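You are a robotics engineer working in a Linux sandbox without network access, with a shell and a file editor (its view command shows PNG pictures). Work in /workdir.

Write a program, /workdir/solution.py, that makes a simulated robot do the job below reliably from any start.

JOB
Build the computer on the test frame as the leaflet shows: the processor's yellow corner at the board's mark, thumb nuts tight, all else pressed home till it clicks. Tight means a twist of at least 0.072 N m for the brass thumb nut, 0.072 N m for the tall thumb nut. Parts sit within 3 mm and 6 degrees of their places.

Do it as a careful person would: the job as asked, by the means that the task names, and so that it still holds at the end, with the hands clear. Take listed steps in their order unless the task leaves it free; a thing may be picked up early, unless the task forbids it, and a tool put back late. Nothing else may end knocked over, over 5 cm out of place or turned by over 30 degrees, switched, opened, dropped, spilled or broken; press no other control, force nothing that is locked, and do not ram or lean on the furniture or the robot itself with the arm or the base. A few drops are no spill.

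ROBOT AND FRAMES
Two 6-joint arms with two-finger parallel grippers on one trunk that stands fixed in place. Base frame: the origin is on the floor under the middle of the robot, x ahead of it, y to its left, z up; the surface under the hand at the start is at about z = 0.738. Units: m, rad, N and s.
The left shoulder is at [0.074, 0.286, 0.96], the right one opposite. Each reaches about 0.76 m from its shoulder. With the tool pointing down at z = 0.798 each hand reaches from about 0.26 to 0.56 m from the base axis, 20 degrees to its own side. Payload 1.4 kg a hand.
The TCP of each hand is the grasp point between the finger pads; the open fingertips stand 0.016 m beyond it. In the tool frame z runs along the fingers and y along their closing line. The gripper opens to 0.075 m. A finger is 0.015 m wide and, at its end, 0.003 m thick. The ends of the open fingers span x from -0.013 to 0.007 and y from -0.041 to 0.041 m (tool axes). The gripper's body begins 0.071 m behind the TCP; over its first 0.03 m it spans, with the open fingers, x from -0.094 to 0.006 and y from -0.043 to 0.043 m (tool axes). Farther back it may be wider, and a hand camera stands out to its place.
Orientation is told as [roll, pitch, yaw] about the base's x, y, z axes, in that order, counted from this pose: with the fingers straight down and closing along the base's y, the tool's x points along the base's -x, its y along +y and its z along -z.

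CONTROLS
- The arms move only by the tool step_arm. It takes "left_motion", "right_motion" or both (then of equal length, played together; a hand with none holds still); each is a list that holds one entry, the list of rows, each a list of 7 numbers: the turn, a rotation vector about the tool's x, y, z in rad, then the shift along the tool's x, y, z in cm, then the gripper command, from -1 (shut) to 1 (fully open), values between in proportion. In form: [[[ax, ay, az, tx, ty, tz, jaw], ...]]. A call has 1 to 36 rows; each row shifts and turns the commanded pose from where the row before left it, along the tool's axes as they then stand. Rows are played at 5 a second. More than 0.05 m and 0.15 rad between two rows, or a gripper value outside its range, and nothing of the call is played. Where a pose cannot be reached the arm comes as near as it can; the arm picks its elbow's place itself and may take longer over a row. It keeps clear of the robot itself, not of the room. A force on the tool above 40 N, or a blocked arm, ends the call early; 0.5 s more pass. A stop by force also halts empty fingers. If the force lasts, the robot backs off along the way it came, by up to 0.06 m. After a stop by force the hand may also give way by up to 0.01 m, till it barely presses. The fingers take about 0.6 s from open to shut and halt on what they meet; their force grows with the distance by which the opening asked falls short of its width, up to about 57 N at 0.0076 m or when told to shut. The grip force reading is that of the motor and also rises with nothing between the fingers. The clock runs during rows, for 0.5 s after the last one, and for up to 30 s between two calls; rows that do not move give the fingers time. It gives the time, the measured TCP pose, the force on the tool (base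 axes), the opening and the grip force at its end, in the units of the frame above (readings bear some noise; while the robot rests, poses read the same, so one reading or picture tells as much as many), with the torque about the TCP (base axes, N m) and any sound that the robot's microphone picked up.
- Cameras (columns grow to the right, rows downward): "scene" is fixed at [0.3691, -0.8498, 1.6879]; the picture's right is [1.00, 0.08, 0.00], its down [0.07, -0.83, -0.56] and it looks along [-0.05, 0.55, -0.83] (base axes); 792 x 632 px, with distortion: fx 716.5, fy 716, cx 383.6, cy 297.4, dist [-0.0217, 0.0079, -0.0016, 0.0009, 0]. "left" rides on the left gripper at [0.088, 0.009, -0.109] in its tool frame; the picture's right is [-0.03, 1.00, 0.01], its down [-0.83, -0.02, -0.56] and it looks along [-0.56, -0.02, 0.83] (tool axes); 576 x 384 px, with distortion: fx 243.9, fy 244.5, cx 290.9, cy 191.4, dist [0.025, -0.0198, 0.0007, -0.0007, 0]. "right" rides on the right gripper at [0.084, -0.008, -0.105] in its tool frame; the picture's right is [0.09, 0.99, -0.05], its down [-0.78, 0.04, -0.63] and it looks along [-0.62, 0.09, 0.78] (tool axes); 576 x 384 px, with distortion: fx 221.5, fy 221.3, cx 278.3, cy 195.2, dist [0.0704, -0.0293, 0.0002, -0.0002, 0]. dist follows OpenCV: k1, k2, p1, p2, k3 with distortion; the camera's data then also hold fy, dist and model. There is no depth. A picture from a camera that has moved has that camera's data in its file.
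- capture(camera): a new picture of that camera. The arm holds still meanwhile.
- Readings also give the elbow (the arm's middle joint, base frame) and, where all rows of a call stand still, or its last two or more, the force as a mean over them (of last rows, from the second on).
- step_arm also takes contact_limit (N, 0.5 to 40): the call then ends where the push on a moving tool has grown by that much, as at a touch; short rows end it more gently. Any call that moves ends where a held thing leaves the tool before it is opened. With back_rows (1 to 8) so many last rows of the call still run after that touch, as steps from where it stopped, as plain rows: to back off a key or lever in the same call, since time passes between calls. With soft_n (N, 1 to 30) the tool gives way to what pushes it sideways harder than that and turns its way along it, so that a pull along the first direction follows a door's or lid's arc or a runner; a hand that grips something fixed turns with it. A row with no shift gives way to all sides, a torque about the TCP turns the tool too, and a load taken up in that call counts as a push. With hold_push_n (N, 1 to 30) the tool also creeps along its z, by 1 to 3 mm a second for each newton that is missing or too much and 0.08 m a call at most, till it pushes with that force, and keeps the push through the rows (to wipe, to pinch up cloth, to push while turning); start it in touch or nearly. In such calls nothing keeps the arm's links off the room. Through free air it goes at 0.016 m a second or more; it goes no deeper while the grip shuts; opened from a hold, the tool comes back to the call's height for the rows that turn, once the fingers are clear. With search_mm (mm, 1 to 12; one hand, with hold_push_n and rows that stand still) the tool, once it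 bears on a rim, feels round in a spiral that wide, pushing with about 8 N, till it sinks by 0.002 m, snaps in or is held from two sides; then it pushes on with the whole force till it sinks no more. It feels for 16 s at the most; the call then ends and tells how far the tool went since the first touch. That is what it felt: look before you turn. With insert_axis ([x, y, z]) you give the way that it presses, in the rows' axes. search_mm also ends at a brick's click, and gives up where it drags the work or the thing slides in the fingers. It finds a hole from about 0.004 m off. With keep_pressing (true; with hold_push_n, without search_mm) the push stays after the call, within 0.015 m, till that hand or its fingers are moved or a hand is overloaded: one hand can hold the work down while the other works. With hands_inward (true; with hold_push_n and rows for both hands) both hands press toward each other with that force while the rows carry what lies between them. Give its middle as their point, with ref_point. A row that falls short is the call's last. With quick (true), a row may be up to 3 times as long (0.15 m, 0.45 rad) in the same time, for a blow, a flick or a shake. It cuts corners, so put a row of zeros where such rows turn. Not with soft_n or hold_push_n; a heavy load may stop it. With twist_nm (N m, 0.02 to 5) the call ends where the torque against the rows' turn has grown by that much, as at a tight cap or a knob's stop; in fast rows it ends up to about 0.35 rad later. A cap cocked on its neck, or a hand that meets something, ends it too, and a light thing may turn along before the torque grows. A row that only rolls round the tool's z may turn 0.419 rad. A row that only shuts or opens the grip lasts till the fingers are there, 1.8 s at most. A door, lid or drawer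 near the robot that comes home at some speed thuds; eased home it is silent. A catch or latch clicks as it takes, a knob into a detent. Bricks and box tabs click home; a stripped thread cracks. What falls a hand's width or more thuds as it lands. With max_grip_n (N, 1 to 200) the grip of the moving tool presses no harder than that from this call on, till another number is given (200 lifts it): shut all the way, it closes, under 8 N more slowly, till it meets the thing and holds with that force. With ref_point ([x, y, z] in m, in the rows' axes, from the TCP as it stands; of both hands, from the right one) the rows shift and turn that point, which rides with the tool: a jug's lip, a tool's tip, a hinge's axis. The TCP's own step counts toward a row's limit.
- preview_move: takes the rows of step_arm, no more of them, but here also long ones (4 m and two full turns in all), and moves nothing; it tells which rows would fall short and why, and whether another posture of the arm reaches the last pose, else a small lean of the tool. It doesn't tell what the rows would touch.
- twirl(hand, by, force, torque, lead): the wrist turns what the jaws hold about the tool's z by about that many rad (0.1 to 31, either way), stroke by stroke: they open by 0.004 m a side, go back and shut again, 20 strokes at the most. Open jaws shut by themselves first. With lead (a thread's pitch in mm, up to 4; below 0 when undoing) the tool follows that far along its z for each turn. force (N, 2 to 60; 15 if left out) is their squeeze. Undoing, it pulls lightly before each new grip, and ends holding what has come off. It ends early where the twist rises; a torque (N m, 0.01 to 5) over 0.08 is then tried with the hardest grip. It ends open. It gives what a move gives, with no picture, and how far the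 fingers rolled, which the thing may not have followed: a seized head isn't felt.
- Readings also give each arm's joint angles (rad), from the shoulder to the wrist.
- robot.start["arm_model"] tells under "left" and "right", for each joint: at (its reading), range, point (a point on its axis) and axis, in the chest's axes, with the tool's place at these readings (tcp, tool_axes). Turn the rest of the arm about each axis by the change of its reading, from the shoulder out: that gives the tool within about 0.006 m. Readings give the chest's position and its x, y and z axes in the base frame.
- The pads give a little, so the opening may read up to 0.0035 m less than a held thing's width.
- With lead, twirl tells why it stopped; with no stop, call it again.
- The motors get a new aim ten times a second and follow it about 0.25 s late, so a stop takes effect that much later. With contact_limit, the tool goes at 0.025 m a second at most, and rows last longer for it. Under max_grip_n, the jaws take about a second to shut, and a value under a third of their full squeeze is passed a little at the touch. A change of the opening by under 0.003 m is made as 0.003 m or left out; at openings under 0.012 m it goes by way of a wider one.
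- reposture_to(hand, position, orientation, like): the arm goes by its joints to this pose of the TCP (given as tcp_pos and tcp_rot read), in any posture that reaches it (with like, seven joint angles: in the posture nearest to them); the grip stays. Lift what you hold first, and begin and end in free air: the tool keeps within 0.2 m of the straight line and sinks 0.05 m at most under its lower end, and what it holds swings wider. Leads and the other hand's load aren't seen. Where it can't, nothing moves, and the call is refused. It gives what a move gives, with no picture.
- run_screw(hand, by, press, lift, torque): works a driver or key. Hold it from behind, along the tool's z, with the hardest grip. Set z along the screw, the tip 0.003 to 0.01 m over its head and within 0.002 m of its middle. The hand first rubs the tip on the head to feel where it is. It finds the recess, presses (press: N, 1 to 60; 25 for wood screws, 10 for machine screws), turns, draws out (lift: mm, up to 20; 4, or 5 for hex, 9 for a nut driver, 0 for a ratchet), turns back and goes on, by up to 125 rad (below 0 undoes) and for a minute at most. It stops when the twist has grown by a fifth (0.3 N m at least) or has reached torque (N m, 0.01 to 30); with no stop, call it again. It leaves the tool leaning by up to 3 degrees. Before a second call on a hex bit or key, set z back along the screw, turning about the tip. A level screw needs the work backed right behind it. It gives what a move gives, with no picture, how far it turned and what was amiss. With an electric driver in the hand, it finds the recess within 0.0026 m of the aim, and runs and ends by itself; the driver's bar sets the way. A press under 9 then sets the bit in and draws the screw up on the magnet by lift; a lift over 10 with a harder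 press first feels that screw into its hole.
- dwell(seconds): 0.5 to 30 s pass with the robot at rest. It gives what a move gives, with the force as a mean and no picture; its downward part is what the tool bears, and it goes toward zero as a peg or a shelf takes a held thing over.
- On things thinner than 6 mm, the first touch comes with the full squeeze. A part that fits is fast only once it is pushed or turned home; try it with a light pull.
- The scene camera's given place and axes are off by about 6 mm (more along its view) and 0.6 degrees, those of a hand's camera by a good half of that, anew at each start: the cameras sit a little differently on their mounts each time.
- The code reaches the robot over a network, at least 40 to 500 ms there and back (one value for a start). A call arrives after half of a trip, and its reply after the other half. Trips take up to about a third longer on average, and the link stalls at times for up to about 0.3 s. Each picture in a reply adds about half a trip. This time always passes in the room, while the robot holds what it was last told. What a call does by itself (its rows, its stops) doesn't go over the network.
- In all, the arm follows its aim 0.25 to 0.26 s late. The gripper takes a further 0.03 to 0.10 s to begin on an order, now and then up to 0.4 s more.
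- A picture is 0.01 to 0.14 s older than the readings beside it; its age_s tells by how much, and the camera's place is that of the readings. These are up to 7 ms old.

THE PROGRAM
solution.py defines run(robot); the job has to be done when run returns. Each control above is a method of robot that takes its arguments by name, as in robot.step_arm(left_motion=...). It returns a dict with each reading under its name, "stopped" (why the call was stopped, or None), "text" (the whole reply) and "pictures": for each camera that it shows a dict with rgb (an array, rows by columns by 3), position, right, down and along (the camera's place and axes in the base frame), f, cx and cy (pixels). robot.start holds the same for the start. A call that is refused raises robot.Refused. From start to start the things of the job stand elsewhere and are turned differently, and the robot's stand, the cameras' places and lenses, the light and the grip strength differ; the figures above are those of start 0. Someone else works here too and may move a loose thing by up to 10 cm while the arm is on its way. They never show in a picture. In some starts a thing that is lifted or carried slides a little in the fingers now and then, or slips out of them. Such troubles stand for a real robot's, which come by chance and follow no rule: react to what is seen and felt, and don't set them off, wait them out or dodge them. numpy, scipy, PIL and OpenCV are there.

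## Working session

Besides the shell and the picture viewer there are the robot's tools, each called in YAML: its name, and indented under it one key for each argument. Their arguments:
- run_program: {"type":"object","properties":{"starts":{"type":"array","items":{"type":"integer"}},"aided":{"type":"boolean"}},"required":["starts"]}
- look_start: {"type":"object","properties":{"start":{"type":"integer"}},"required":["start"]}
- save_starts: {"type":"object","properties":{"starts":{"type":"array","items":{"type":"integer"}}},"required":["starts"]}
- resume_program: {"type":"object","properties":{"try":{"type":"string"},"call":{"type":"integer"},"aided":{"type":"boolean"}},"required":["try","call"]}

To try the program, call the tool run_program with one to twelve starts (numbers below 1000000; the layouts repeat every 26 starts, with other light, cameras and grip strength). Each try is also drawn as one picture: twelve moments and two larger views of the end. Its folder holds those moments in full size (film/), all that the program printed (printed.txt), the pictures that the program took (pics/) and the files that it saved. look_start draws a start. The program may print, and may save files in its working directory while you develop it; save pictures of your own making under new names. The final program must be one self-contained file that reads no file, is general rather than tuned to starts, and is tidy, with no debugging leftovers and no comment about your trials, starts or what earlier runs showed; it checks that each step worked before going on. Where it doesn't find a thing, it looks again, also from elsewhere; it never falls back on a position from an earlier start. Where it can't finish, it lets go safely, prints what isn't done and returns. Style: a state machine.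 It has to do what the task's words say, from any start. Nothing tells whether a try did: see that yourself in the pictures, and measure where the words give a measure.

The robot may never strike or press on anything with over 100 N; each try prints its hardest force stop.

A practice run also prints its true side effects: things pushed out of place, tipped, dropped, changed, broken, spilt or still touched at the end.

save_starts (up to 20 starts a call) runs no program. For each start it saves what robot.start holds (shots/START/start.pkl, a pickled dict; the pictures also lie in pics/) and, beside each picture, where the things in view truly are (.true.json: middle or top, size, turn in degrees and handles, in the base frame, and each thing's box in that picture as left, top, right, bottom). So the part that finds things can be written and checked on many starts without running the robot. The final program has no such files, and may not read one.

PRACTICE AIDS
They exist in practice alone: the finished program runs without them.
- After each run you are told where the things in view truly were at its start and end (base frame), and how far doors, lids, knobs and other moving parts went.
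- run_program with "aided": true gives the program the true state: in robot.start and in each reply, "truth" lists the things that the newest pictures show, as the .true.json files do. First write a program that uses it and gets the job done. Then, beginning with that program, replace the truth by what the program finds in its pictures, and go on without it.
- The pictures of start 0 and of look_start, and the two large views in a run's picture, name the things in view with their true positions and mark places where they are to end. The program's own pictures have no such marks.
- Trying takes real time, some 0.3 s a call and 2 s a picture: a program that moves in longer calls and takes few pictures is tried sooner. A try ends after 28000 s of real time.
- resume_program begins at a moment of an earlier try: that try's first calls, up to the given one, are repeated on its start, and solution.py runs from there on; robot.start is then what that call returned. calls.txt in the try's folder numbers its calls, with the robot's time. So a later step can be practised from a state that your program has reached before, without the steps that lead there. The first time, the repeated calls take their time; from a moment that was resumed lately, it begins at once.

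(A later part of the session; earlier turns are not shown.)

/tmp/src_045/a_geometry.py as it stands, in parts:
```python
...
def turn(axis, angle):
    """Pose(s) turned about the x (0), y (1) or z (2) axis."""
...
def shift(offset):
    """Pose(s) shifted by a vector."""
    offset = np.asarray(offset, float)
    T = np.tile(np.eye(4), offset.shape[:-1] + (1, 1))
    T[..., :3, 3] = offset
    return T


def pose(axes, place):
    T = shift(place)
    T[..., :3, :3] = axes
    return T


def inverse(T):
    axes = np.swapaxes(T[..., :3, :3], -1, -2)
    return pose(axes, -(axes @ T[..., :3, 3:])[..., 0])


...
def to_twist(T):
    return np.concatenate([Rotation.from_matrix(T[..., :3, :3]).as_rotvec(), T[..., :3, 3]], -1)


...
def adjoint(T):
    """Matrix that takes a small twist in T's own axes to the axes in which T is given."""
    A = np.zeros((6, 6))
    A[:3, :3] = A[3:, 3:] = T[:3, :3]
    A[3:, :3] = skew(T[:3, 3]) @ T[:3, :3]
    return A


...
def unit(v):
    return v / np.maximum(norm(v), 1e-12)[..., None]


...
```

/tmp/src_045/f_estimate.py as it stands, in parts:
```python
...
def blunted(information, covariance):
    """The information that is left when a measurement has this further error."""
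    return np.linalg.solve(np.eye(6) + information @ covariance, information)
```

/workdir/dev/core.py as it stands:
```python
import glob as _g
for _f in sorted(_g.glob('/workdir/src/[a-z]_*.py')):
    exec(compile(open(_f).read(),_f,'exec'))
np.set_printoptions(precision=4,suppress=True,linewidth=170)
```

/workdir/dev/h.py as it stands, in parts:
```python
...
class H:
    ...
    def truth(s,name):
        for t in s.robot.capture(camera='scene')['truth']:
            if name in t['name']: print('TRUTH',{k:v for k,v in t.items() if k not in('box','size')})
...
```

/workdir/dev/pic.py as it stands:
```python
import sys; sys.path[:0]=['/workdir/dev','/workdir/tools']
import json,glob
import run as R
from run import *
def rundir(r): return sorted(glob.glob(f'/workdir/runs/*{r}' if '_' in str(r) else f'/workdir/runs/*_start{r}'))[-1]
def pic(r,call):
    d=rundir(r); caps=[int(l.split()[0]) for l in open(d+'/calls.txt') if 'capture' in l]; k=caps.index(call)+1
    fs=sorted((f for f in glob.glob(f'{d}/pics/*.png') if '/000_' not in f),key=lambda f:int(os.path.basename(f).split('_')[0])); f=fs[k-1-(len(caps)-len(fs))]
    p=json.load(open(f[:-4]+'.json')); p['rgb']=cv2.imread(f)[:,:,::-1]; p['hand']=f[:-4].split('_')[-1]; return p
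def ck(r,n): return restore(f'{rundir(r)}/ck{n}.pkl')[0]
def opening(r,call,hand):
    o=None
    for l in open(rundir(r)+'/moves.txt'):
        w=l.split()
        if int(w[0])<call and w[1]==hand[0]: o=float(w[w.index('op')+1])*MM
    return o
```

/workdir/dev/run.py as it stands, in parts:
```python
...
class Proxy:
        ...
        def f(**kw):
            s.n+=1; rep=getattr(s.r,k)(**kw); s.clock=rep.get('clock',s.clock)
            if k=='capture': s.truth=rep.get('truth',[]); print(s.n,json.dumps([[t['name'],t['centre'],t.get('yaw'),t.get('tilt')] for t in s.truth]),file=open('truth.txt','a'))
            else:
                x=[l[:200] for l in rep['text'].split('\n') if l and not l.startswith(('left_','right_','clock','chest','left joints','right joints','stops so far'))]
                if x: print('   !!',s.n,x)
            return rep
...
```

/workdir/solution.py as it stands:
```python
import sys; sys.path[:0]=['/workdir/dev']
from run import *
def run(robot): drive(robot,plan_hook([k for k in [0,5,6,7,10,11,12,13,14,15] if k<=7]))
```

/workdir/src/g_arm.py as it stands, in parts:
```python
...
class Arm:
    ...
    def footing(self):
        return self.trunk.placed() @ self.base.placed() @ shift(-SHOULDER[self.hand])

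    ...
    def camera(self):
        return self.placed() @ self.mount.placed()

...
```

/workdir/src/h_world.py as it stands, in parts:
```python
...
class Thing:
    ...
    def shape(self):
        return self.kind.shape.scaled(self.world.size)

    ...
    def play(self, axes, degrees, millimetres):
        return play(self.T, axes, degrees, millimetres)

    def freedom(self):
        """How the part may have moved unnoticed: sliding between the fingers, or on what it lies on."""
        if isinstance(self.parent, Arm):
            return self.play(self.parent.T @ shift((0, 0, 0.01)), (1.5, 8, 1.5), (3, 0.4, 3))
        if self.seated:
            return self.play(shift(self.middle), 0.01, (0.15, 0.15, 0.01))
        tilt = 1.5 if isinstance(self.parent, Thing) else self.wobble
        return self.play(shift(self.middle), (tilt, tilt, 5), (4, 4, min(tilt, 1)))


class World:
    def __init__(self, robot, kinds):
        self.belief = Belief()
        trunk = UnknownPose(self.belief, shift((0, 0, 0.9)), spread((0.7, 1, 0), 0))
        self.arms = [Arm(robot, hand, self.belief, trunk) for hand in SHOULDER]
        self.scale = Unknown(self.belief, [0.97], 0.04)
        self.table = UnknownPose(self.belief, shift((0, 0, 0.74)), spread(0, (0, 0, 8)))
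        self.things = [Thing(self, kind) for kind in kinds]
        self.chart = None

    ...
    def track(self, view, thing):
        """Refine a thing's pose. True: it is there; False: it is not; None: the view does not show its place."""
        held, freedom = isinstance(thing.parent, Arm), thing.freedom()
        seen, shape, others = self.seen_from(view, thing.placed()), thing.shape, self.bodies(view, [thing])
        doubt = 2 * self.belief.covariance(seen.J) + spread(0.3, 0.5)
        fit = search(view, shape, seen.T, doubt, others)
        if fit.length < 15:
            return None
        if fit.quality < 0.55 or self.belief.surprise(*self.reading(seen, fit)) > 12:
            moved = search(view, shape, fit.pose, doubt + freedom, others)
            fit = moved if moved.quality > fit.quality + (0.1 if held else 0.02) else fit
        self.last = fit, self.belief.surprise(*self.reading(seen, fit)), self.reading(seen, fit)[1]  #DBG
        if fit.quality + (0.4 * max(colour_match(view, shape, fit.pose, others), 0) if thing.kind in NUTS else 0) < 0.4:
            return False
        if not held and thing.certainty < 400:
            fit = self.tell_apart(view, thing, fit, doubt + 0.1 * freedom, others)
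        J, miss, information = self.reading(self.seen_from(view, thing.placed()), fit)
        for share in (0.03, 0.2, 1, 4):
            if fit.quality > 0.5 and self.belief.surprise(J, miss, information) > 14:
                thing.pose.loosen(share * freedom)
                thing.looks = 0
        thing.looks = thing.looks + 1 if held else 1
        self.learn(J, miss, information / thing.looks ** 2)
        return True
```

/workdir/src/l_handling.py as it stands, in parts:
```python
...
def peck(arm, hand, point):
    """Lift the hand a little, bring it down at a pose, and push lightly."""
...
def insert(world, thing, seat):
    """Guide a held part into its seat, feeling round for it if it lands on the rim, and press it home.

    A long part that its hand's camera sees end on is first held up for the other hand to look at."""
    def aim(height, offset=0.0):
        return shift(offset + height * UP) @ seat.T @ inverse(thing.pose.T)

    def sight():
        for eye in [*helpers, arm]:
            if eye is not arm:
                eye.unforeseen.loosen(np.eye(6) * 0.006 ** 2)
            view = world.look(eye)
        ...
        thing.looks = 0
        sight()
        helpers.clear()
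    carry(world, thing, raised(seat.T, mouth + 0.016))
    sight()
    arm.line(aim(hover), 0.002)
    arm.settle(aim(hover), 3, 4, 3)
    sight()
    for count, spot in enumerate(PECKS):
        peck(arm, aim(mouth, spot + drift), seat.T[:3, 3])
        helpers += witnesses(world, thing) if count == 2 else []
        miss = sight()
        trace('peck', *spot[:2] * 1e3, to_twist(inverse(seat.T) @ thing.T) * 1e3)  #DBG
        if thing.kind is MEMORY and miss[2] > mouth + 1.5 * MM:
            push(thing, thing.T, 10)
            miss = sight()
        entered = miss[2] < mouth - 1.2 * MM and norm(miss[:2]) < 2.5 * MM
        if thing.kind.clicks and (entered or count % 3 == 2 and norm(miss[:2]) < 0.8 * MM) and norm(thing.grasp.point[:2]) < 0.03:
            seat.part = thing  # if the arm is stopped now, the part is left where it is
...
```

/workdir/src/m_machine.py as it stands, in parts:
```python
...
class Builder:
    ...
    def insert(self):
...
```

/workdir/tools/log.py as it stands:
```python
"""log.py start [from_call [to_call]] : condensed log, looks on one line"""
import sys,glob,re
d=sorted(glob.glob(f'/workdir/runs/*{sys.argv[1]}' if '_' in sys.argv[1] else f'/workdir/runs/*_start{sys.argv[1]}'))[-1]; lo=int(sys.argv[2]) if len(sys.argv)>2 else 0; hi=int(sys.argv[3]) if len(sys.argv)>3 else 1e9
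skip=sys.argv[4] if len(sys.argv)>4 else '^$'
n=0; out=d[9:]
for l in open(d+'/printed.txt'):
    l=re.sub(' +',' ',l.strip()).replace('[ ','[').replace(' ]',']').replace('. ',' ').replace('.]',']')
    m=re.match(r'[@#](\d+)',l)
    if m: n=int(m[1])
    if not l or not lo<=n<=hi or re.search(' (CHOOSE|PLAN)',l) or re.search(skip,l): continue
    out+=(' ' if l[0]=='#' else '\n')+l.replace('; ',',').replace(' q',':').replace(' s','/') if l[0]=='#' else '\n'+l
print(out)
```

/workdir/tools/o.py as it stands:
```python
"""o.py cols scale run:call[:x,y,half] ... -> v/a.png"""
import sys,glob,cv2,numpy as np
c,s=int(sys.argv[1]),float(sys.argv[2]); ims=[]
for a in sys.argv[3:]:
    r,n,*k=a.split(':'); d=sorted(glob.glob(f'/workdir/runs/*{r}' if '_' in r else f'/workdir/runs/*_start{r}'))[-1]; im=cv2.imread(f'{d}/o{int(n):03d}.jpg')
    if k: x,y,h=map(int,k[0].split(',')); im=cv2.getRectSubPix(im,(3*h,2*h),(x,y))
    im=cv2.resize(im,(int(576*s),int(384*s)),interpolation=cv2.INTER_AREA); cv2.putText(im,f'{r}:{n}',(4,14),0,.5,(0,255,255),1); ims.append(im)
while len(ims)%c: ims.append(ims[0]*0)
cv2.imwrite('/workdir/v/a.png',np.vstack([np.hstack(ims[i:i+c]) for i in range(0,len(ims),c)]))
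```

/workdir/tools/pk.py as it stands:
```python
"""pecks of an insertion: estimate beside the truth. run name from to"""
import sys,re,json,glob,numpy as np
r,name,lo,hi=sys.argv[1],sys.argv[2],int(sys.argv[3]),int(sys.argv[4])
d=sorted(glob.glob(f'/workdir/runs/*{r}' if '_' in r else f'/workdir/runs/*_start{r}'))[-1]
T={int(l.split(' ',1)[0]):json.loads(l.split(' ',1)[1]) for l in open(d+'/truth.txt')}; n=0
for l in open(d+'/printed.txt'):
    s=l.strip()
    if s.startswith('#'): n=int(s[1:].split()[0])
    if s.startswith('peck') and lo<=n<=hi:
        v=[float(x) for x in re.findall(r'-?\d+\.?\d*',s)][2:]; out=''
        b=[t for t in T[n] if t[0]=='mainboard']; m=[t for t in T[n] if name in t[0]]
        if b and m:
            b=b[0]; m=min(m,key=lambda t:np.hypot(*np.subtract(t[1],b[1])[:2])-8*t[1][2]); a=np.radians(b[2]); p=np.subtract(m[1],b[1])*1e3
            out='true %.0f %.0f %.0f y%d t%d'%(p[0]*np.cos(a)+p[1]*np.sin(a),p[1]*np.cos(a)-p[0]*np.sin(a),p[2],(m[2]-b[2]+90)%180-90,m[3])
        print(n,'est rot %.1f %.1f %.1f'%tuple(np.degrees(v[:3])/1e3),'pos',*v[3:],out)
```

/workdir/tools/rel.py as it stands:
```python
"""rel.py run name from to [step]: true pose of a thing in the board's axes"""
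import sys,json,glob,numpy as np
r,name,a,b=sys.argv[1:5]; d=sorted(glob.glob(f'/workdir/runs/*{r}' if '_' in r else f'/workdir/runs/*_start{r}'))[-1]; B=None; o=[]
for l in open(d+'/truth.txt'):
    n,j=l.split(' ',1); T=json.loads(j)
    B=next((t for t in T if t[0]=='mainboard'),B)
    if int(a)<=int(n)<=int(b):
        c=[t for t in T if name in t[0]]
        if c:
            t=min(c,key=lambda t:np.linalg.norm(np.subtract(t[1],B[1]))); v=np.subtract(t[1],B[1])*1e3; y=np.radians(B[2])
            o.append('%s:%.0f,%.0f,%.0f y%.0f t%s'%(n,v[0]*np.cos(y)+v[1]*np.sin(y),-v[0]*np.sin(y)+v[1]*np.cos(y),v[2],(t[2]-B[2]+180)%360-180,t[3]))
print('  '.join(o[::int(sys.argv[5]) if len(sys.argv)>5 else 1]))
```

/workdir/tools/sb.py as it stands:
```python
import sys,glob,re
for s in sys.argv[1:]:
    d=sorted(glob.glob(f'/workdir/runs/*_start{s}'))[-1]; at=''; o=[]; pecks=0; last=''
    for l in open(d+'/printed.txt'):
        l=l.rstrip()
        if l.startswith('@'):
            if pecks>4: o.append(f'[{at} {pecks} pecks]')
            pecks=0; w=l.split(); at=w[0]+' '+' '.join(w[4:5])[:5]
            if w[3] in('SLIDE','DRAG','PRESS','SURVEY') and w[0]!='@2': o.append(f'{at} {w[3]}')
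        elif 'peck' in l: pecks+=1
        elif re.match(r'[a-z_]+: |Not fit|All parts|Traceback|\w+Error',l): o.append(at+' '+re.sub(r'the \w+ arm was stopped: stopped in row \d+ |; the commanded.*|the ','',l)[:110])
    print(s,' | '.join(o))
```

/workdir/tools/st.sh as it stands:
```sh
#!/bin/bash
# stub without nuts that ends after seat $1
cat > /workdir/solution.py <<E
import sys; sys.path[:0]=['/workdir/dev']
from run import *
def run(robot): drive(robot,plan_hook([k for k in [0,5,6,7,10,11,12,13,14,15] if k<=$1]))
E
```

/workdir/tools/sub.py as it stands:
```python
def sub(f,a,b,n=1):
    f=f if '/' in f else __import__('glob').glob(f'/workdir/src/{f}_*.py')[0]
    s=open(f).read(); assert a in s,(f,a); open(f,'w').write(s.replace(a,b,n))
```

View /workdir/v/a.png

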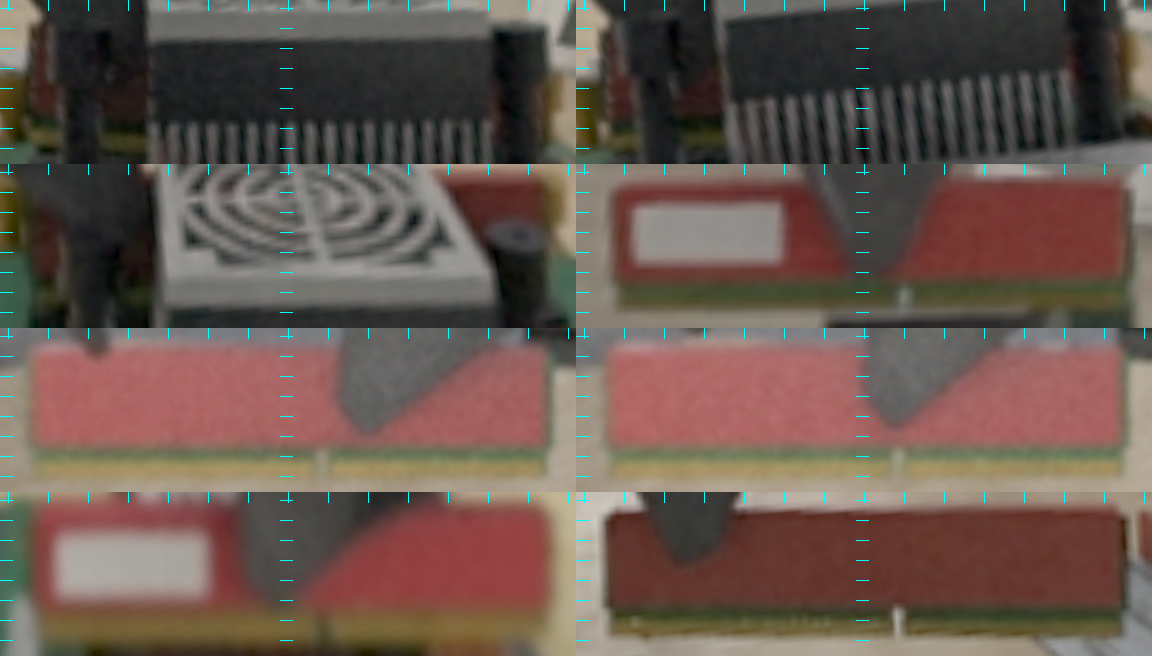

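```bash
cd /workdir && grep -n "def blunted" -A6 src/f_estimate.py; grep -n "def play" -A6 src/[af]_*.py; grep -n "^def " src/a_geometry.py | tr '\n' ' '
```

```text
116:def blunted(information, covariance):
117-    """The information that is left when a measurement has this further error."""
118-    return np.linalg.solve(np.eye(6) + information @ covariance, information)
src/f_estimate.py:12:def play(T, axes, degrees, millimetres):
src/f_estimate.py-13-    """Covariance, in T's own axes, of a twist that has these spreads in other axes."""
src/f_estimate.py-14-    A = adjoint(inverse(T) @ axes)
src/f_estimate.py-15-    return A @ spread(degrees, millimetres) @ A.T
src/f_estimate.py-16-
src/f_estimate.py-17-
src/f_estimate.py-18-class Placed:
20:def turn(axis, angle): 31:def shift(offset): 39:def pose(axes, place): 45:def inverse(T): 50:def apply(T, points): 55:def from_twist(twist): 60:def to_twist(T): 64:def skew(v): 68:def adjoint(T): 76:def norm(v): 80:def unit(v): 84:def between(A, B, shares): 90:def straight(A, B, step): 97:def raised(T, height): 101:def yaws(count): 105:def angle_from_up(direction): 
```

```bash
cd /workdir && cat > /tmp/p.py <<'EOF'
import sys; sys.path.insert(0,'tools')
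from sub import sub
sub('h','''            return self.play(self.parent.T @ shift((0, 0, 0.01)), (1.5, 8, 1.5), (3, 0.4, 3))
''','''            give = 0.4 if self.kind is MEMORY else 1.5
            return self.play(self.parent.T @ shift((0, 0, 0.01)), (give, 8, give), (3, 0.4, 3))
''')
sub('h','''        for share in (0.03, 0.2, 1, 4):
''','''        if held and view.arm.hand != thing.parent.hand:
            information = blunted(information, range_doubt(fit.pose, shape.middle))
        for share in (0.03, 0.2, 1, 4):
''')
sub('h','''class World:
''','''def range_doubt(T, middle):
    """Covariance of what a camera tells poorly of a small, far thing at a pose: its distance and its slant."""
    ray = middle - inverse(T)[:3, 3]
    along, A = np.outer(unit(ray), unit(ray)), adjoint(shift(middle)) * (ray @ ray)
    return A @ np.block([[0.8 ** 2 * (np.eye(3) - along), 0 * along], [0 * along, 0.06 ** 2 * along]]) @ A.T


class World:
''')
sub('l','''    def aim(height, offset=0.0):
        return shift(offset + height * UP) @ seat.T @ inverse(thing.pose.T)
''','''    def aim(height, offset=0.0, swing=0.0):
        return shift(offset + height * UP) @ seat.T @ turn(2, swing) @ inverse(thing.pose.T)
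''')
sub('l','''    for count, spot in enumerate(PECKS):
        peck(arm, aim(mouth, spot + drift), seat.T[:3, 3])
''','''    away = unit((seat.T - arm.camera().T)[:3, 3] * (1, 1, 0)) / thing.shape.radius * (thing.kind is MEMORY)
    for count, spot in enumerate(PECKS):
        peck(arm, aim(mouth, spot + drift, np.cross(away, spot)[2]), seat.T[:3, 3])
''')
sub('l','''    A long part that its hand's camera sees end on is first held up for the other hand to look at."""''',
'''    A long part that its hand's camera sees end on is first held up for the other hand to look at, and feels round
    with its far end, which the fingers hide."""''')
EOF
python3 /tmp/p.py; tools/st.sh 12; python3 -c "
import sys; sys.path[:0]=['dev']
import core"
```

```text
(no output)
```

resume_program:
  try: "056_start324"
  call: 437
  aided: true

```text
start 324: the program ran to its end; ended at 701 s after 41 calls; force stops 0; side effects: the hand isn't clear of tc fan; picture: runs/058_start324/film.png
truly, at the start (base frame, m): test frame middle [0.558, -0.025, 0.767], turned -71.0 degrees; mainboard middle [0.61, 0.262, 0.764], turned 70.0 degrees; processor middle [0.449, -0.245, 0.763], turned -120.0 degrees; heat sink middle [0.541, -0.234, 0.766], turned -79.0 degrees; brass thumb nut middle [0.398, 0.174, 0.756], turned 160.0 degrees; brass thumb nut middle [0.388, 0.243, 0.756], turned 157.0 degrees; brass thumb nut middle [0.375, -0.273, 0.756], turned -178.0 degrees; brass thumb nut middle [0.391, 0.334, 0.756], turned -103.0 degrees; storage module middle [0.665, -0.454, 0.757], turned -95.0 degrees; tall thumb nut middle [0.445, 0.244, 0.756], turned -178.0 degrees; tall thumb nut middle [0.348, -0.437, 0.755], turned -176.0 degrees; cooling fan middle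 [0.574, -0.374, 0.757], turned -157.0 degrees; fan guard middle [0.685, -0.352, 0.754], turned 3.0 degrees; memory module middle [0.695, -0.182, 0.769], turned 104.0 degrees; memory module middle [0.725, -0.175, 0.769], turned 104.0 degrees; network card middle [0.441, -0.443, 0.754], turned -30.0 degrees
truly, at the end (base frame, m): test frame middle [0.558, -0.025, 0.767], turned -71.0 degrees; mainboard middle [0.557, -0.025, 0.788], turned -71.0 degrees; processor middle [0.566, -0.016, 0.78], turned -71.0 degrees; heat sink middle [0.567, -0.016, 0.799], turned -71.0 degrees; brass thumb nut middle [0.375, -0.273, 0.756], turned -178.0 degrees; brass thumb nut middle [0.391, 0.334, 0.756], turned -103.0 degrees; storage module middle [0.592, -0.079, 0.782], turned -71.0 degrees; tall thumb nut middle [0.445, 0.244, 0.756], turned -178.0 degrees; tall thumb nut middle [0.348, -0.437, 0.755], turned -176.0 degrees; cooling fan middle [0.567, -0.016, 0.817], turned -161.0 degrees; fan guard middle [0.567, -0.016, 0.824], turned 19.0 degrees; memory module middle [0.526, -0.036, 0.792], turned -71.0 degrees; memory module middle [0.637, -0.285, 0.769], turned 57.0 degrees; network card middle [0.441, -0.443, 0.754], turned -30.0 degrees; yellow boot stick middle [0.43, -0.556, 0.77], turned -179.0 degrees; chip carrier middle [0.449, -0.245, 0.755], turned -120.0 degrees
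```

```bash
cd /workdir && python3 tools/pk.py 058_start324 memory 437 500; tools/st.sh 15
```

```text
452 est rot 0.1 -0.4 0.2 pos 2.4 0.5 5.8 true 4 -32 8 y1 t1
455 est rot 0.5 0.3 0.1 pos -1.5 -0.1 2.5 true -1 -33 5 y1 t0
```

run_program:
  starts: [327,328,329,330,331,333]
  aided: true

```text
start 327: the program ran to its end; ended at 1159 s after 760 calls; force stops 0; side effects: none; picture: runs/059_start327/film.png
truly, at the start (base frame, m): test frame middle [0.447, 0.011, 0.759], turned 157.0 degrees; mainboard middle [0.577, 0.265, 0.756], turned -27.0 degrees; processor middle [0.476, -0.305, 0.753], turned 129.0 degrees; heat sink middle [0.455, -0.214, 0.758], turned -99.0 degrees; brass thumb nut middle [0.328, -0.411, 0.747], turned 129.0 degrees; brass thumb nut middle [0.423, 0.176, 0.75], turned -47.0 degrees; brass thumb nut middle [0.429, 0.317, 0.747], turned -98.0 degrees; brass thumb nut middle [0.342, 0.214, 0.747], turned 131.0 degrees; storage module middle [0.363, -0.169, 0.748], turned 116.0 degrees; tall thumb nut middle [0.339, -0.301, 0.747], turned -61.0 degrees; tall thumb nut middle [0.436, 0.469, 0.747], turned 61.0 degrees; cooling fan middle [0.555, -0.428, 0.748], turned 99.0 degrees; fan guard middle [0.484, -0.477, 0.745], turned 121.0 degrees; memory module middle [0.636, -0.142, 0.761], turned 78.0 degrees; memory module middle [0.669, -0.149, 0.761], turned 78.0 degrees; network card middle [0.557, -0.319, 0.745], turned -122.0 degrees
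truly, at the end (base frame, m): test frame middle [0.447, 0.011, 0.759], turned 157.0 degrees; mainboard middle [0.447, 0.011, 0.782], turned 157.0 degrees; heat sink middle [0.446, -0.003, 0.793], turned 157.0 degrees; brass thumb nut middle [0.328, -0.411, 0.747], turned 129.0 degrees; brass thumb nut middle [0.423, 0.176, 0.75], turned -47.0 degrees; brass thumb nut middle [0.429, 0.317, 0.747], turned -98.0 degrees; brass thumb nut middle [0.342, 0.214, 0.747], turned 131.0 degrees; storage module middle [0.379, 0.022, 0.775], turned 157.0 degrees; tall thumb nut middle [0.339, -0.301, 0.747], turned -61.0 degrees; tall thumb nut middle [0.436, 0.469, 0.747], turned 61.0 degrees; cooling fan middle [0.446, -0.003, 0.812], turned 157.0 degrees; fan guard middle [0.446, -0.003, 0.82], turned -113.0 degrees; memory module middle [0.461, 0.043, 0.785], turned 157.0 degrees; memory module middle [0.47, 0.065, 0.785], turned 157.0 degrees; network card middle [0.512, -0.02, 0.791], turned 157.0 degrees; yellow boot stick middle [0.477, 0.082, 0.792], turned -23.0 degrees

start 328: the program ran to its end; ended at 1203 s after 638 calls; force stops 0; side effects: none; picture: runs/059_start328/film.png
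truly, at the start (base frame, m): test frame middle [0.505, 0.079, 0.755], turned -109.0 degrees; mainboard middle [0.599, 0.394, 0.753], turned 113.0 degrees; processor middle [0.506, -0.54, 0.752], turned 94.0 degrees; heat sink middle [0.449, -0.127, 0.755], turned -17.0 degrees; brass thumb nut middle [0.346, 0.13, 0.744], turned -39.0 degrees; brass thumb nut middle [0.315, 0.177, 0.744], turned -137.0 degrees; brass thumb nut middle [0.46, 0.387, 0.744], turned 88.0 degrees; brass thumb nut middle [0.315, -0.179, 0.744], turned -25.0 degrees; storage module middle [0.352, -0.315, 0.745], turned -158.0 degrees; tall thumb nut middle [0.417, -0.202, 0.744], turned 18.0 degrees; tall thumb nut middle [0.39, 0.385, 0.744], turned 148.0 degrees; cooling fan middle [0.604, -0.356, 0.745], turned 79.0 degrees; fan guard middle [0.483, -0.373, 0.743], turned -40.0 degrees; memory module middle [0.59, -0.206, 0.757], turned 113.0 degrees; memory module middle [0.619, -0.194, 0.757], turned 113.0 degrees; network card middle [0.321, -0.1, 0.743], turned 91.0 degrees
truly, at the end (base frame, m): test frame middle [0.505, 0.079, 0.755], turned -109.0 degrees; mainboard middle [0.505, 0.079, 0.777], turned -109.0 degrees; heat sink middle [0.517, 0.079, 0.787], turned 71.0 degrees; brass thumb nut middle [0.346, 0.13, 0.744], turned -39.0 degrees; brass thumb nut middle [0.315, 0.177, 0.744], turned -137.0 degrees; brass thumb nut middle [0.46, 0.387, 0.744], turned 88.0 degrees; brass thumb nut middle [0.315, -0.179, 0.744], turned -25.0 degrees; storage module middle [0.497, 0.014, 0.771], turned -110.0 degrees; tall thumb nut middle [0.417, -0.202, 0.744], turned 18.0 degrees; tall thumb nut middle [0.39, 0.385, 0.744], turned 148.0 degrees; cooling fan middle [0.517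, 0.079, 0.805], turned 161.0 degrees; fan guard middle [0.517, 0.079, 0.813], turned 71.0 degrees; memory module middle [0.473, 0.09, 0.78], turned -109.0 degrees; memory module middle [0.452, 0.097, 0.78], turned -109.0 degrees; network card middle [0.529, 0.142, 0.786], turned -109.0 degrees; yellow boot stick middle [0.437, 0.102, 0.787], turned -109.0 degrees

start 329: the program ran to its end; ended at 1489 s after 911 calls; force stops 0; side effects: none; picture: runs/059_start329/film.png
truly, at the start (base frame, m): test frame middle [0.523, 0.054, 0.763], turned -2.0 degrees; mainboard middle [0.571, 0.297, 0.761], turned 81.0 degrees; processor middle [0.316, -0.068, 0.759], turned 72.0 degrees; heat sink middle [0.593, -0.337, 0.763], turned -79.0 degrees; brass thumb nut middle [0.447, 0.284, 0.752], turned -62.0 degrees; brass thumb nut middle [0.472, 0.387, 0.752], turned -34.0 degrees; brass thumb nut middle [0.414, 0.428, 0.752], turned -36.0 degrees; brass thumb nut middle [0.589, 0.459, 0.752], turned 100.0 degrees; storage module middle [0.198, -0.355, 0.753], turned -114.0 degrees; tall thumb nut middle [0.278, -0.146, 0.752], turned -68.0 degrees; tall thumb nut middle [0.357, -0.253, 0.752], turned -67.0 degrees; cooling fan middle [0.335, -0.33, 0.753], turned 32.0 degrees; fan guard middle [0.39, -0.122, 0.75], turned -84.0 degrees; memory module middle [0.491, -0.184, 0.765], turned -109.0 degrees; memory module middle [0.522, -0.195, 0.765], turned 71.0 degrees; network card middle [0.312, 0.042, 0.75], turned 88.0 degrees
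truly, at the end (base frame, m): test frame middle [0.523, 0.054, 0.763], turned -2.0 degrees; mainboard middle [0.522, 0.055, 0.785], turned -3.0 degrees; processor middle [0.518, 0.066, 0.777], turned -2.0 degrees; heat sink middle [0.518, 0.067, 0.796], turned -3.0 degrees; brass thumb nut middle [0.447, 0.284, 0.752], turned -62.0 degrees; brass thumb nut middle [0.472, 0.387, 0.752], turned -34.0 degrees; brass thumb nut middle [0.414, 0.428, 0.752], turned -36.0 degrees; brass thumb nut middle [0.589, 0.459, 0.752], turned 100.0 degrees; storage module middle [0.588, 0.067, 0.779], turned -3.0 degrees; tall thumb nut middle [0.278, -0.146, 0.752], turned -68.0 degrees; tall thumb nut middle [0.357, -0.253, 0.752], turned -67.0 degrees; cooling fan middle [0.518, 0.067, 0.815], turned 87.0 degrees; fan guard middle [0.518, 0.067, 0.822], turned -3.0 degrees; memory module middle [0.521, 0.021, 0.789], turned -3.0 degrees; memory module middle [0.52, -0.002, 0.789], turned -2.0 degrees; network card middle [0.453, 0.06, 0.795], turned -3.0 degrees

start 330: the program ran to its end; ended at 937 s after 595 calls; force stops 1, the hardest at 40 N; side effects: none; picture: runs/059_start330/film.png
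truly, at the start (base frame, m): test frame middle [0.48, 0.141, 0.75], turned -83.0 degrees; mainboard middle [0.488, 0.469, 0.747], turned -84.0 degrees; processor middle [0.349, -0.066, 0.745], turned -92.0 degrees; heat sink middle [0.465, -0.133, 0.749], turned -85.0 degrees; brass thumb nut middle [0.356, 0.274, 0.738], turned -98.0 degrees; brass thumb nut middle [0.477, 0.28, 0.738], turned -38.0 degrees; brass thumb nut middle [0.37, 0.368, 0.738], turned 89.0 degrees; brass thumb nut middle [0.27, 0.507, 0.738], turned -21.0 degrees; storage module middle [0.647, 0.106, 0.739], turned 107.0 degrees; tall thumb nut middle [0.378, -0.137, 0.738], turned 17.0 degrees; tall thumb nut middle [0.417, -0.288, 0.738], turned 72.0 degrees; cooling fan middle [0.736, -0.152, 0.739], turned -88.0 degrees; fan guard middle [0.549, -0.256, 0.736], turned 105.0 degrees; memory module middle [0.597, -0.073, 0.752], turned -82.0 degrees; memory module middle [0.63, -0.068, 0.752], turned -82.0 degrees; network card middle [0.347, 0.037, 0.736], turned 178.0 degrees
truly, at the end (base frame, m): test frame middle [0.48, 0.141, 0.75], turned -83.0 degrees; mainboard middle [0.48, 0.141, 0.773], turned -83.0 degrees; heat sink middle [0.491, 0.148, 0.784], turned -82.0 degrees; brass thumb nut middle [0.356, 0.274, 0.738], turned -98.0 degrees; brass thumb nut middle [0.477, 0.28, 0.738], turned -38.0 degrees; brass thumb nut middle [0.37, 0.368, 0.738], turned 89.0 degrees; brass thumb nut middle [0.27, 0.507, 0.738], turned -21.0 degrees; storage module middle [0.504, 0.076, 0.766], turned 97.0 degrees; tall thumb nut middle [0.378, -0.137, 0.738], turned 17.0 degrees; tall thumb nut middle [0.417, -0.288, 0.738], turned 72.0 degrees; cooling fan middle [0.491, 0.148,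 0.804], turned -82.0 degrees; fan guard middle [0.491, 0.148, 0.811], turned -172.0 degrees; memory module middle [0.444, 0.136, 0.776], turned -83.0 degrees; memory module middle [0.42, 0.133, 0.776], turned -83.0 degrees; network card middle [0.473, 0.213, 0.783], turned -83.0 degrees; yellow boot stick middle [0.403, 0.131, 0.784], turned 97.0 degrees

start 331: the program ran to its end; ended at 861 s after 512 calls; force stops 0; side effects: none; picture: runs/059_start331/film.png
truly, at the start (base frame, m): test frame middle [0.517, 0.052, 0.76], turned -84.0 degrees; mainboard middle [0.607, 0.396, 0.757], turned -86.0 degrees; processor middle [0.406, -0.364, 0.755], turned -152.0 degrees; heat sink middle [0.449, -0.167, 0.759], turned -175.0 degrees; brass thumb nut middle [0.365, 0.192, 0.748], turned -23.0 degrees; brass thumb nut middle [0.326, -0.213, 0.748], turned -155.0 degrees; brass thumb nut middle [0.425, 0.223, 0.748], turned 157.0 degrees; brass thumb nut middle [0.406, 0.356, 0.748], turned 95.0 degrees; storage module middle [0.34, -0.128, 0.749], turned 145.0 degrees; tall thumb nut middle [0.457, 0.283, 0.748], turned -129.0 degrees; tall thumb nut middle [0.437, -0.256, 0.748], turned -52.0 degrees; cooling fan middle [0.337, -0.282, 0.749], turned -148.0 degrees; fan guard middle [0.432, -0.492, 0.747], turned 93.0 degrees; memory module middle [0.572, -0.236, 0.762], turned -111.0 degrees; memory module middle [0.603, -0.248, 0.762], turned 69.0 degrees; network card middle [0.357, 0.022, 0.747], turned -73.0 degrees
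truly, at the end (base frame, m): test frame middle [0.517, 0.052, 0.76], turned -84.0 degrees; mainboard middle [0.517, 0.052, 0.782], turned -84.0 degrees; processor middle [0.528, 0.058, 0.774], turned -84.0 degrees; heat sink middle [0.528, 0.058, 0.793], turned 96.0 degrees; brass thumb nut middle [0.365, 0.192, 0.748], turned -23.0 degrees; brass thumb nut middle [0.326, -0.213, 0.748], turned -155.0 degrees; brass thumb nut middle [0.425, 0.223, 0.748], turned 157.0 degrees; brass thumb nut middle [0.406, 0.356, 0.748], turned 95.0 degrees; storage module middle [0.539, -0.012, 0.776], turned 96.0 degrees; tall thumb nut middle [0.457, 0.283, 0.748], turned -129.0 degrees; tall thumb nut middle [0.395, -0.245, 0.747], turned 163.0 degrees; cooling fan middle [0.528, 0.058, 0.813], turned -174.0 degrees; fan guard middle [0.528, 0.058, 0.82], turned 96.0 degrees; memory module middle [0.482, 0.049, 0.786], turned -84.0 degrees; memory module middle [0.518, -0.251, 0.747], turned 66.0 degrees; network card middle [0.357, 0.022, 0.747], turned -73.0 degrees

start 333: the program ran to its end; ended at 880 s after 636 calls; force stops 0; side effects: none; picture: runs/059_start333/film.png
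truly, at the start (base frame, m): test frame middle [0.463, 0.136, 0.76], turned -87.0 degrees; mainboard middle [0.499, 0.439, 0.757], turned -94.0 degrees; processor middle [0.345, -0.047, 0.756], turned -74.0 degrees; heat sink middle [0.442, -0.047, 0.76], turned -86.0 degrees; brass thumb nut middle [0.327, 0.267, 0.748], turned 97.0 degrees; brass thumb nut middle [0.323, 0.367, 0.748], turned 2.0 degrees; brass thumb nut middle [0.313, 0.299, 0.748], turned -133.0 degrees; brass thumb nut middle [0.312, -0.163, 0.748], turned -156.0 degrees; storage module middle [0.429, -0.398, 0.749], turned -54.0 degrees; tall thumb nut middle [0.271, 0.497, 0.748], turned 174.0 degrees; tall thumb nut middle [0.435, -0.205, 0.748], turned 91.0 degrees; cooling fan middle [0.687, -0.216, 0.749], turned 81.0 degrees; fan guard middle [0.352, -0.313, 0.747], turned -81.0 degrees; memory module middle [0.566, -0.118, 0.762], turned -84.0 degrees; memory module middle [0.598, -0.115, 0.762], turned 96.0 degrees; network card middle [0.262, 0.243, 0.747], turned -79.0 degrees
truly, at the end (base frame, m): test frame middle [0.463, 0.136, 0.76], turned -87.0 degrees; mainboard middle [0.463, 0.136, 0.783], turned -87.0 degrees; heat sink middle [0.474, 0.142, 0.794], turned -87.0 degrees; brass thumb nut middle [0.327, 0.267, 0.748], turned 97.0 degrees; brass thumb nut middle [0.323, 0.367, 0.748], turned 2.0 degrees; brass thumb nut middle [0.313, 0.299, 0.748], turned -133.0 degrees; brass thumb nut middle [0.312, -0.163, 0.748], turned -156.0 degrees; storage module middle [0.482, 0.07, 0.776], turned -87.0 degrees; tall thumb nut middle [0.271, 0.497, 0.748], turned 174.0 degrees; tall thumb nut middle [0.435, -0.205, 0.748], turned 91.0 degrees; cooling fan middle [0.474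, 0.142, 0.813], turned -177.0 degrees; fan guard middle [0.474, 0.142, 0.82], turned -177.0 degrees; memory module middle [0.428, 0.134, 0.786], turned -87.0 degrees; memory module middle [0.404, 0.133, 0.786], turned -87.0 degrees; network card middle [0.461, 0.207, 0.793], turned -87.0 degrees; yellow boot stick middle [0.387, 0.132, 0.793], turned -87.0 degrees
```

```bash
cd /workdir; python3 tools/sb.py 327 328 329 330 331 333
```

```text
327 @163 proce PRESS | @338 boot set_down: boot stick did not stay where it was set down | @361 slott SLIDE | @378 memor take: memory module lies otherwise than was thought | @387 memor take: memory module sticks in slotted stand | @435 memor take: memory module lies otherwise than was thought | @493 memor PRESS | @521 slott SLIDE | @521 slott slide: jaws stopped at 0.0 mm on slotted stand | @756 netwo All parts are fitted.
328 @152 proce PRESS | @207 heat take: heat sink does not sit in fingers as it should | @221 heat recover: (right hand): held thing left tool | @316 fan insert: (right hand): held thing left tool | @446 slott SLIDE | @446 slott slide: slotted stand lies otherwise than was thought | @449 slott SLIDE | @565 netwo hand_over: (right hand): held thing left tool | @635 netwo All parts are fitted.
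329 [@112 proce 6 pecks] | @141 proce PRESS | @395 memor PRESS | @465 boot take: boot stick is not where it was | @511 boot insert: boot stick has slid too far in fingers | @524 boot insert: boot stick does not go into its seat | [@524 boot 28 pecks] | @724 boot take: boot stick lies otherwise than was thought | @726 boot take: boot stick does not sit in fingers as it should | [@799 boot 6 pecks] | @878 netwo insert: no clear way for right hand | @907 netwo All parts are fitted.
330 [@90 mainb 5 pecks] | @148 proce PRESS | @165 stora DRAG | @376 slott SLIDE | @505 boot insert: (left hand): force on tool passed its limit at 40 N (readings are from after stop) | @528 netwo take: network card is not where it was | @592 netwo All parts are fitted.
331 @136 proce PRESS | @260 fan take: fan guard lies otherwise than was thought | @372 memor take: memory module lies otherwise than was thought | @375 memor take: memory module sticks in slotted stand | @413 memor take: memory module lies otherwise than was thought | @415 memor take: jaws stopped at 0.4 mm on memory module | @445 memor DRAG | @458 memor DRAG | @472 memor take: jaws stopped at 0.0 mm on memory module | @506 memor plan: no way brings memory module to its seat
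333 @156 proce PRESS | [@230 heat 7 pecks] | @445 slott SLIDE | @445 slott slide: slotted stand lies otherwise than was thought | @449 slott SLIDE | @633 netwo All parts are fitted.
```

```bash
cd /workdir && python3 tools/rel.py 059_start329 stick 440 910 25 | cut -c1-700; python3 tools/log.py 331 365 445 | cut -c1-230
```

```text
440:-106,-265,-35 y72 t93  654:-21,-70,8 y-2 t11  827:-0,-75,16 y-180 t1
runs/059_start331
@372 t592 real699 CHECK memory module
@372 t592 real710 TAKE memory module 11.7 R-30[0,0,23]=L90[45,0,19]=R130[-45,0,19]=L20[0,0,23]= #375 r/lott:56/666,memor:78/47
take: the memory module lies otherwise than was thought
@375 t612 real722 TAKE memory module 10.4 R-15[0,0,25]=L-90[-45,0,19]=R40[0,0,23]= #377 r/lott:73/436,memor:82/60 #382 r/lott:76/382,memor:77/77 #384 r/lott:77/323,memor:80/3 #391 r memor:72/5
loose 78.8 10.5 17.7
loose 79.4 11.2 15.2
loose 79.7 10.5 13.1
take: the memory module sticks in the slotted stand
@403 t657 real761 RECOVER memory module #407 r mainb:72/21 #409 r/lott:75/32
@409 t665 real767 FIND memory module
found [614 -234 758] up [-0 -0 1] w0.35 c117
@413 t674 real783 TAKE memory module 11.2 R-10[-25,0,23]=L-130[45,0,19]=R40[0,0,23]= #415 r/lott:57/578,memor:52/16
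take: the memory module lies otherwise than was thought
@415 t692 real800 TAKE memory module 11.3 R-30[0,0,23]=L90[45,0,19]=R130[-45,0,19]=L20[0,0,23]= #417 r/lott:60/296,memor:49/12 #422 r/lott:60/9,memor:43/8 #427 r/lott:74/118,memor NO:34/5
take: the jaws stopped at 0.4 mm on the memory module
@434 t719 real816 RECOVER memory module #439 r mainb:72/21 #441 r/lott:77/158
@441 t730 real823 FIND memory module
found [637 -239 742] up [0 -1 0] w0.62 c356
drag [-49.4 7.8] 44.0 6.0 40.0 335.3
@445 t738 real831 DRAG memory module
```

```bash
cd /workdir && cat > tools/tr.py <<'EOF'
"""true poses, when they change: run from to name..."""
import sys,json,glob
r,lo,hi=sys.argv[1],int(sys.argv[2]),int(sys.argv[3])
d=sorted(glob.glob(f'/workdir/runs/*{r}' if '_' in r else f'/workdir/runs/*_start{r}'))[-1]; seen=set()
for l in open(d+'/truth.txt'):
    n,j=l.split(' ',1)
    if lo<=int(n)<=hi:
        new=[s for s in ('%s %d,%d,%d y%s t%s'%(t[0][:5],*[round(x*1e3) for x in t[1]],t[2] and int(t[2]),t[3]) for t in json.loads(j) if any(a in t[0] for a in sys.argv[4:])) if s not in seen]
        seen|=set(new)
        if new: print(n,' | '.join(new))
EOF
python3 tools/tr.py 331 330 445 memory slot stick; python3 tools/o.py 3 0.7 059_start331:375 059_start331:377 059_start331:384 059_start331:391 059_start331:409 059_start331:415; python3 tools/log.py 331 315 358 | cut -c1-230
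```

```text
332 memor 577,-237,762 y-110 t3 | memor 607,-248,762 y70 t0
334 memor 575,-239,771 y-110 t3 | memor 606,-248,762 y70 t3
337 memor 577,-238,771 y-110 t3
340 memor 578,-237,773 y-110 t3 | memor 602,-249,762 y69 t0
342 memor 576,-237,800 y-110 t3
344 memor 489,46,798 y-84 t5
347 memor 481,50,793 y-84 t5
350 memor 482,50,791 y-84 t5
353 memor 482,49,791 y-84 t5
358 memor 482,50,791 y-84 t4
362 memor 482,49,787 y-84 t0
375 memor 482,49,786 y-84 t0
393 memor 604,-248,779 y70 t1
396 memor 601,-246,777 y70 t1
399 memor 600,-249,775 y69 t1
407 memor 606,-252,749 y69 t63
427 memor 607,-251,749 y69 t63
439 memor 615,-250,747 y68 t80
runs/059_start331 #319 r boot:73/6
@319 t517 real595 TAKE memory module 5.3 R-30[25,0,23]= #321 r/lott:59/76,memor:71/11 #324 r/lott:65/22,memor:77/3 #328 r/lott:76/11,memor:72/6 #332 r memor:69/2
loose 75.7 14.3 8.1
loose 74.8 14.4 8.8
loose 77.9 6.3 11.4 #342 r memor:76/3
held [-0 0.1 -0.9] c429
@342 t554 real636 INSERT memory module #344 r mainb:62/381,test:76/32,memor:70/25 #347 r mainb:69/10,test:78/6,memor:68/2 #350 r mainb:70/4,test:78/2,memor:68/2
peck 0.0 0.0 [17.9 -14.2 3 -0.7 0.5 7.1] #353 r mainb:70/4,test:80/9,memor:67/3
peck -0.0 0.0 [16.8 -13.1 -0.3 -0.2 0.2 6.7]
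witness 2.6 #358 l mainb:60/58,test:64/5,memor:66/31
```

View /workdir/v/a.png

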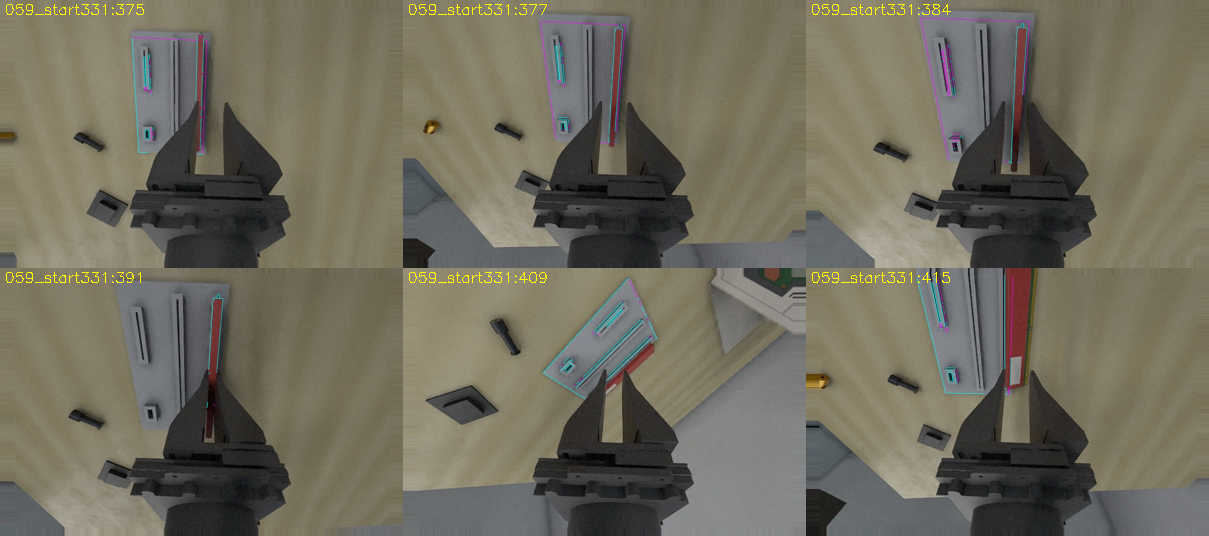

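```bash
cd /workdir && cat > tools/cal.py <<'EOF'
import sys; sys.path[:0]=['/workdir/dev']
from pic import *
r=sys.argv[1]; h=int(sys.argv[2]); ns=sorted(int(f.split('ck')[-1][:-4]) for f in glob.glob(rundir(r)+'/ck*.pkl'))
for n in ns:
    if int(sys.argv[3])<=n<=int(sys.argv[4]):
        w=ck(r,n).world; a=w.arms[h]; i=lambda v:' '.join('%.0f'%x for x in v)
        print(n,'s%.3f lv%.1f'%(w.size,w.level*1e3),'off',i(a.offsets.value*1e3),'| sag',i(a.sag.value*1e4),'| mount',i(a.mount.T[:3,3]*1e3),'| foot',i(to_twist(a.footing().T)[:3]*1e3),'| unf',i(a.unforeseen.value*1e3),'| eff',a.effort.round(1))
EOF
python3 tools/cal.py 331 1 60 420 | awk 'NR%3==1 || $1>300'; python3 tools/log.py 331 60 320 | grep -oE "#[0-9]+ [lr][ /][^#]*" | awk '{s=$0; n=split(s,a,"/"); big=0; for(i=2;i<=n;i++) if(a[i]+0>30) big=1; if(big) print s}' | tr '\n' ' '
```

```text
70 s0.971 lv745.7 off 16 -17 -17 -80 23 5 | sag 0 15 7 63 33 0 | mount 76 -8 -108 | foot -6 -6 0 | unf 1 0 0 1 0 0 | eff [0. 0. 0. 0. 0. 0.]
100 s0.973 lv743.2 off 16 -16 -14 -85 23 5 | sag 0 15 7 63 32 0 | mount 76 -8 -108 | foot -6 -6 0 | unf 2 0 0 1 0 0 | eff [0. 0. 0. 0. 0. 0.]
161 s0.974 lv739.0 off 20 -2 5 -109 21 3 | sag 0 10 2 71 11 0 | mount 76 -8 -108 | foot -4 -7 0 | unf 0 -0 0 0 0 0 | eff [0. 0. 0. 0. 0. 0.]
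194 s0.974 lv739.2 off 20 1 7 -110 21 2 | sag 0 7 -1 75 25 0 | mount 76 -8 -108 | foot -5 -7 0 | unf 0 0 -0 0 -0 -0 | eff [0. 0. 0. 0. 0. 0.]
229 s0.973 lv740.1 off 20 -2 9 -109 21 2 | sag 0 8 -3 71 29 0 | mount 76 -8 -108 | foot -5 -8 0 | unf 0 0 0 0 0 0 | eff [0. 0. 0. 0. 0. 0.]
262 s0.974 lv739.9 off 19 -4 11 -111 22 1 | sag 0 8 -1 67 21 0 | mount 76 -8 -108 | foot -6 -7 0 | unf -0 -0 -0 0 0 0 | eff [0. 0. 0. 0. 0. 0.]
309 s0.974 lv739.8 off 18 -4 12 -111 22 1 | sag 0 8 -1 73 18 0 | mount 76 -8 -108 | foot -6 -7 0 | unf -1 0 -0 -0 -0 -0 | eff [0. 0. 0. 0. 0. 0.]
319 s0.974 lv739.9 off 18 -4 13 -112 22 1 | sag 0 8 -1 72 17 0 | mount 76 -8 -108 | foot -6 -7 0 | unf 0 0 0 0 -0 0 | eff [0. 0. 0. 0. 0. 0.]
342 s0.974 lv740.0 off 18 -4 12 -112 21 1 | sag 0 8 -1 73 18 0 | mount 76 -8 -108 | foot -6 -7 0 | unf 0 0 0 -0 -0 0 | eff [0. 0. 0. 0. 0. 0.]
372 s0.975 lv738.9 off 17 0 11 -112 21 -1 | sag 0 7 -2 74 41 0 | mount 76 -8 -108 | foot -5 -9 0 | unf -1 1 1 0 -0 -0 | eff [0. 0. 0. 0. 0. 0.]
375 s0.975 lv739.0 off 18 0 11 -112 21 -1 | sag 0 7 -2 74 40 0 | mount 76 -8 -108 | foot -6 -8 0 | unf -0 -0 -0 -0 0 -0 | eff [0. 0. 0. 0. 0. 0.]
403 s0.975 lv738.9 off 18 0 11 -112 21 -1 | sag 0 7 -3 74 40 0 | mount 76 -8 -108 | foot -5 -8 0 | unf 0 0 0 0 -0 -0 | eff [0. 0. 0. 0. 0. 0.]
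409 s0.975 lv738.9 off 18 1 11 -112 21 -1 | sag 0 7 -2 74 41 0 | mount 76 -8 -108 | foot -6 -8 0 | unf 0 1 0 0 -1 0 | eff [0. 0. 0. 0. 0. 0.]
413 s0.975 lv738.9 off 18 1 11 -112 21 -1 | sag 0 7 -2 74 41 0 | mount 76 -8 -108 | foot -6 -8 0 | unf 1 0 0 0 0 -0 | eff [0. 0. 0. 0. 0. 0.]
415 s0.975 lv738.9 off 18 0 11 -112 21 -2 | sag 0 7 -2 74 41 0 | mount 76 -8 -108 | foot -6 -8 0 | unf -0 -0 -0 -0 0 0 | eff [0. 0. 0. 0. 0. 0.]
#74 l mainb:74/41  #83 l mainb:70/91 #91 l test:79/3,mainb:68/100 #102 r cooli:82/9,fan g:62/124,slott:61/18,proce:70/2  #180 r mainb:72/3,test:78/8,stora:62/160  #229 l mainb:63/8,test:76/5,heat:67/338 #246 r mainb:63/73,heat:53/6,test:66/3,cooli:78/0  #262 r fan g:83/68 #278 r mainb:74/3,heat:55/41,cooli:70/1,test:76/3,fan g:69/1  
```

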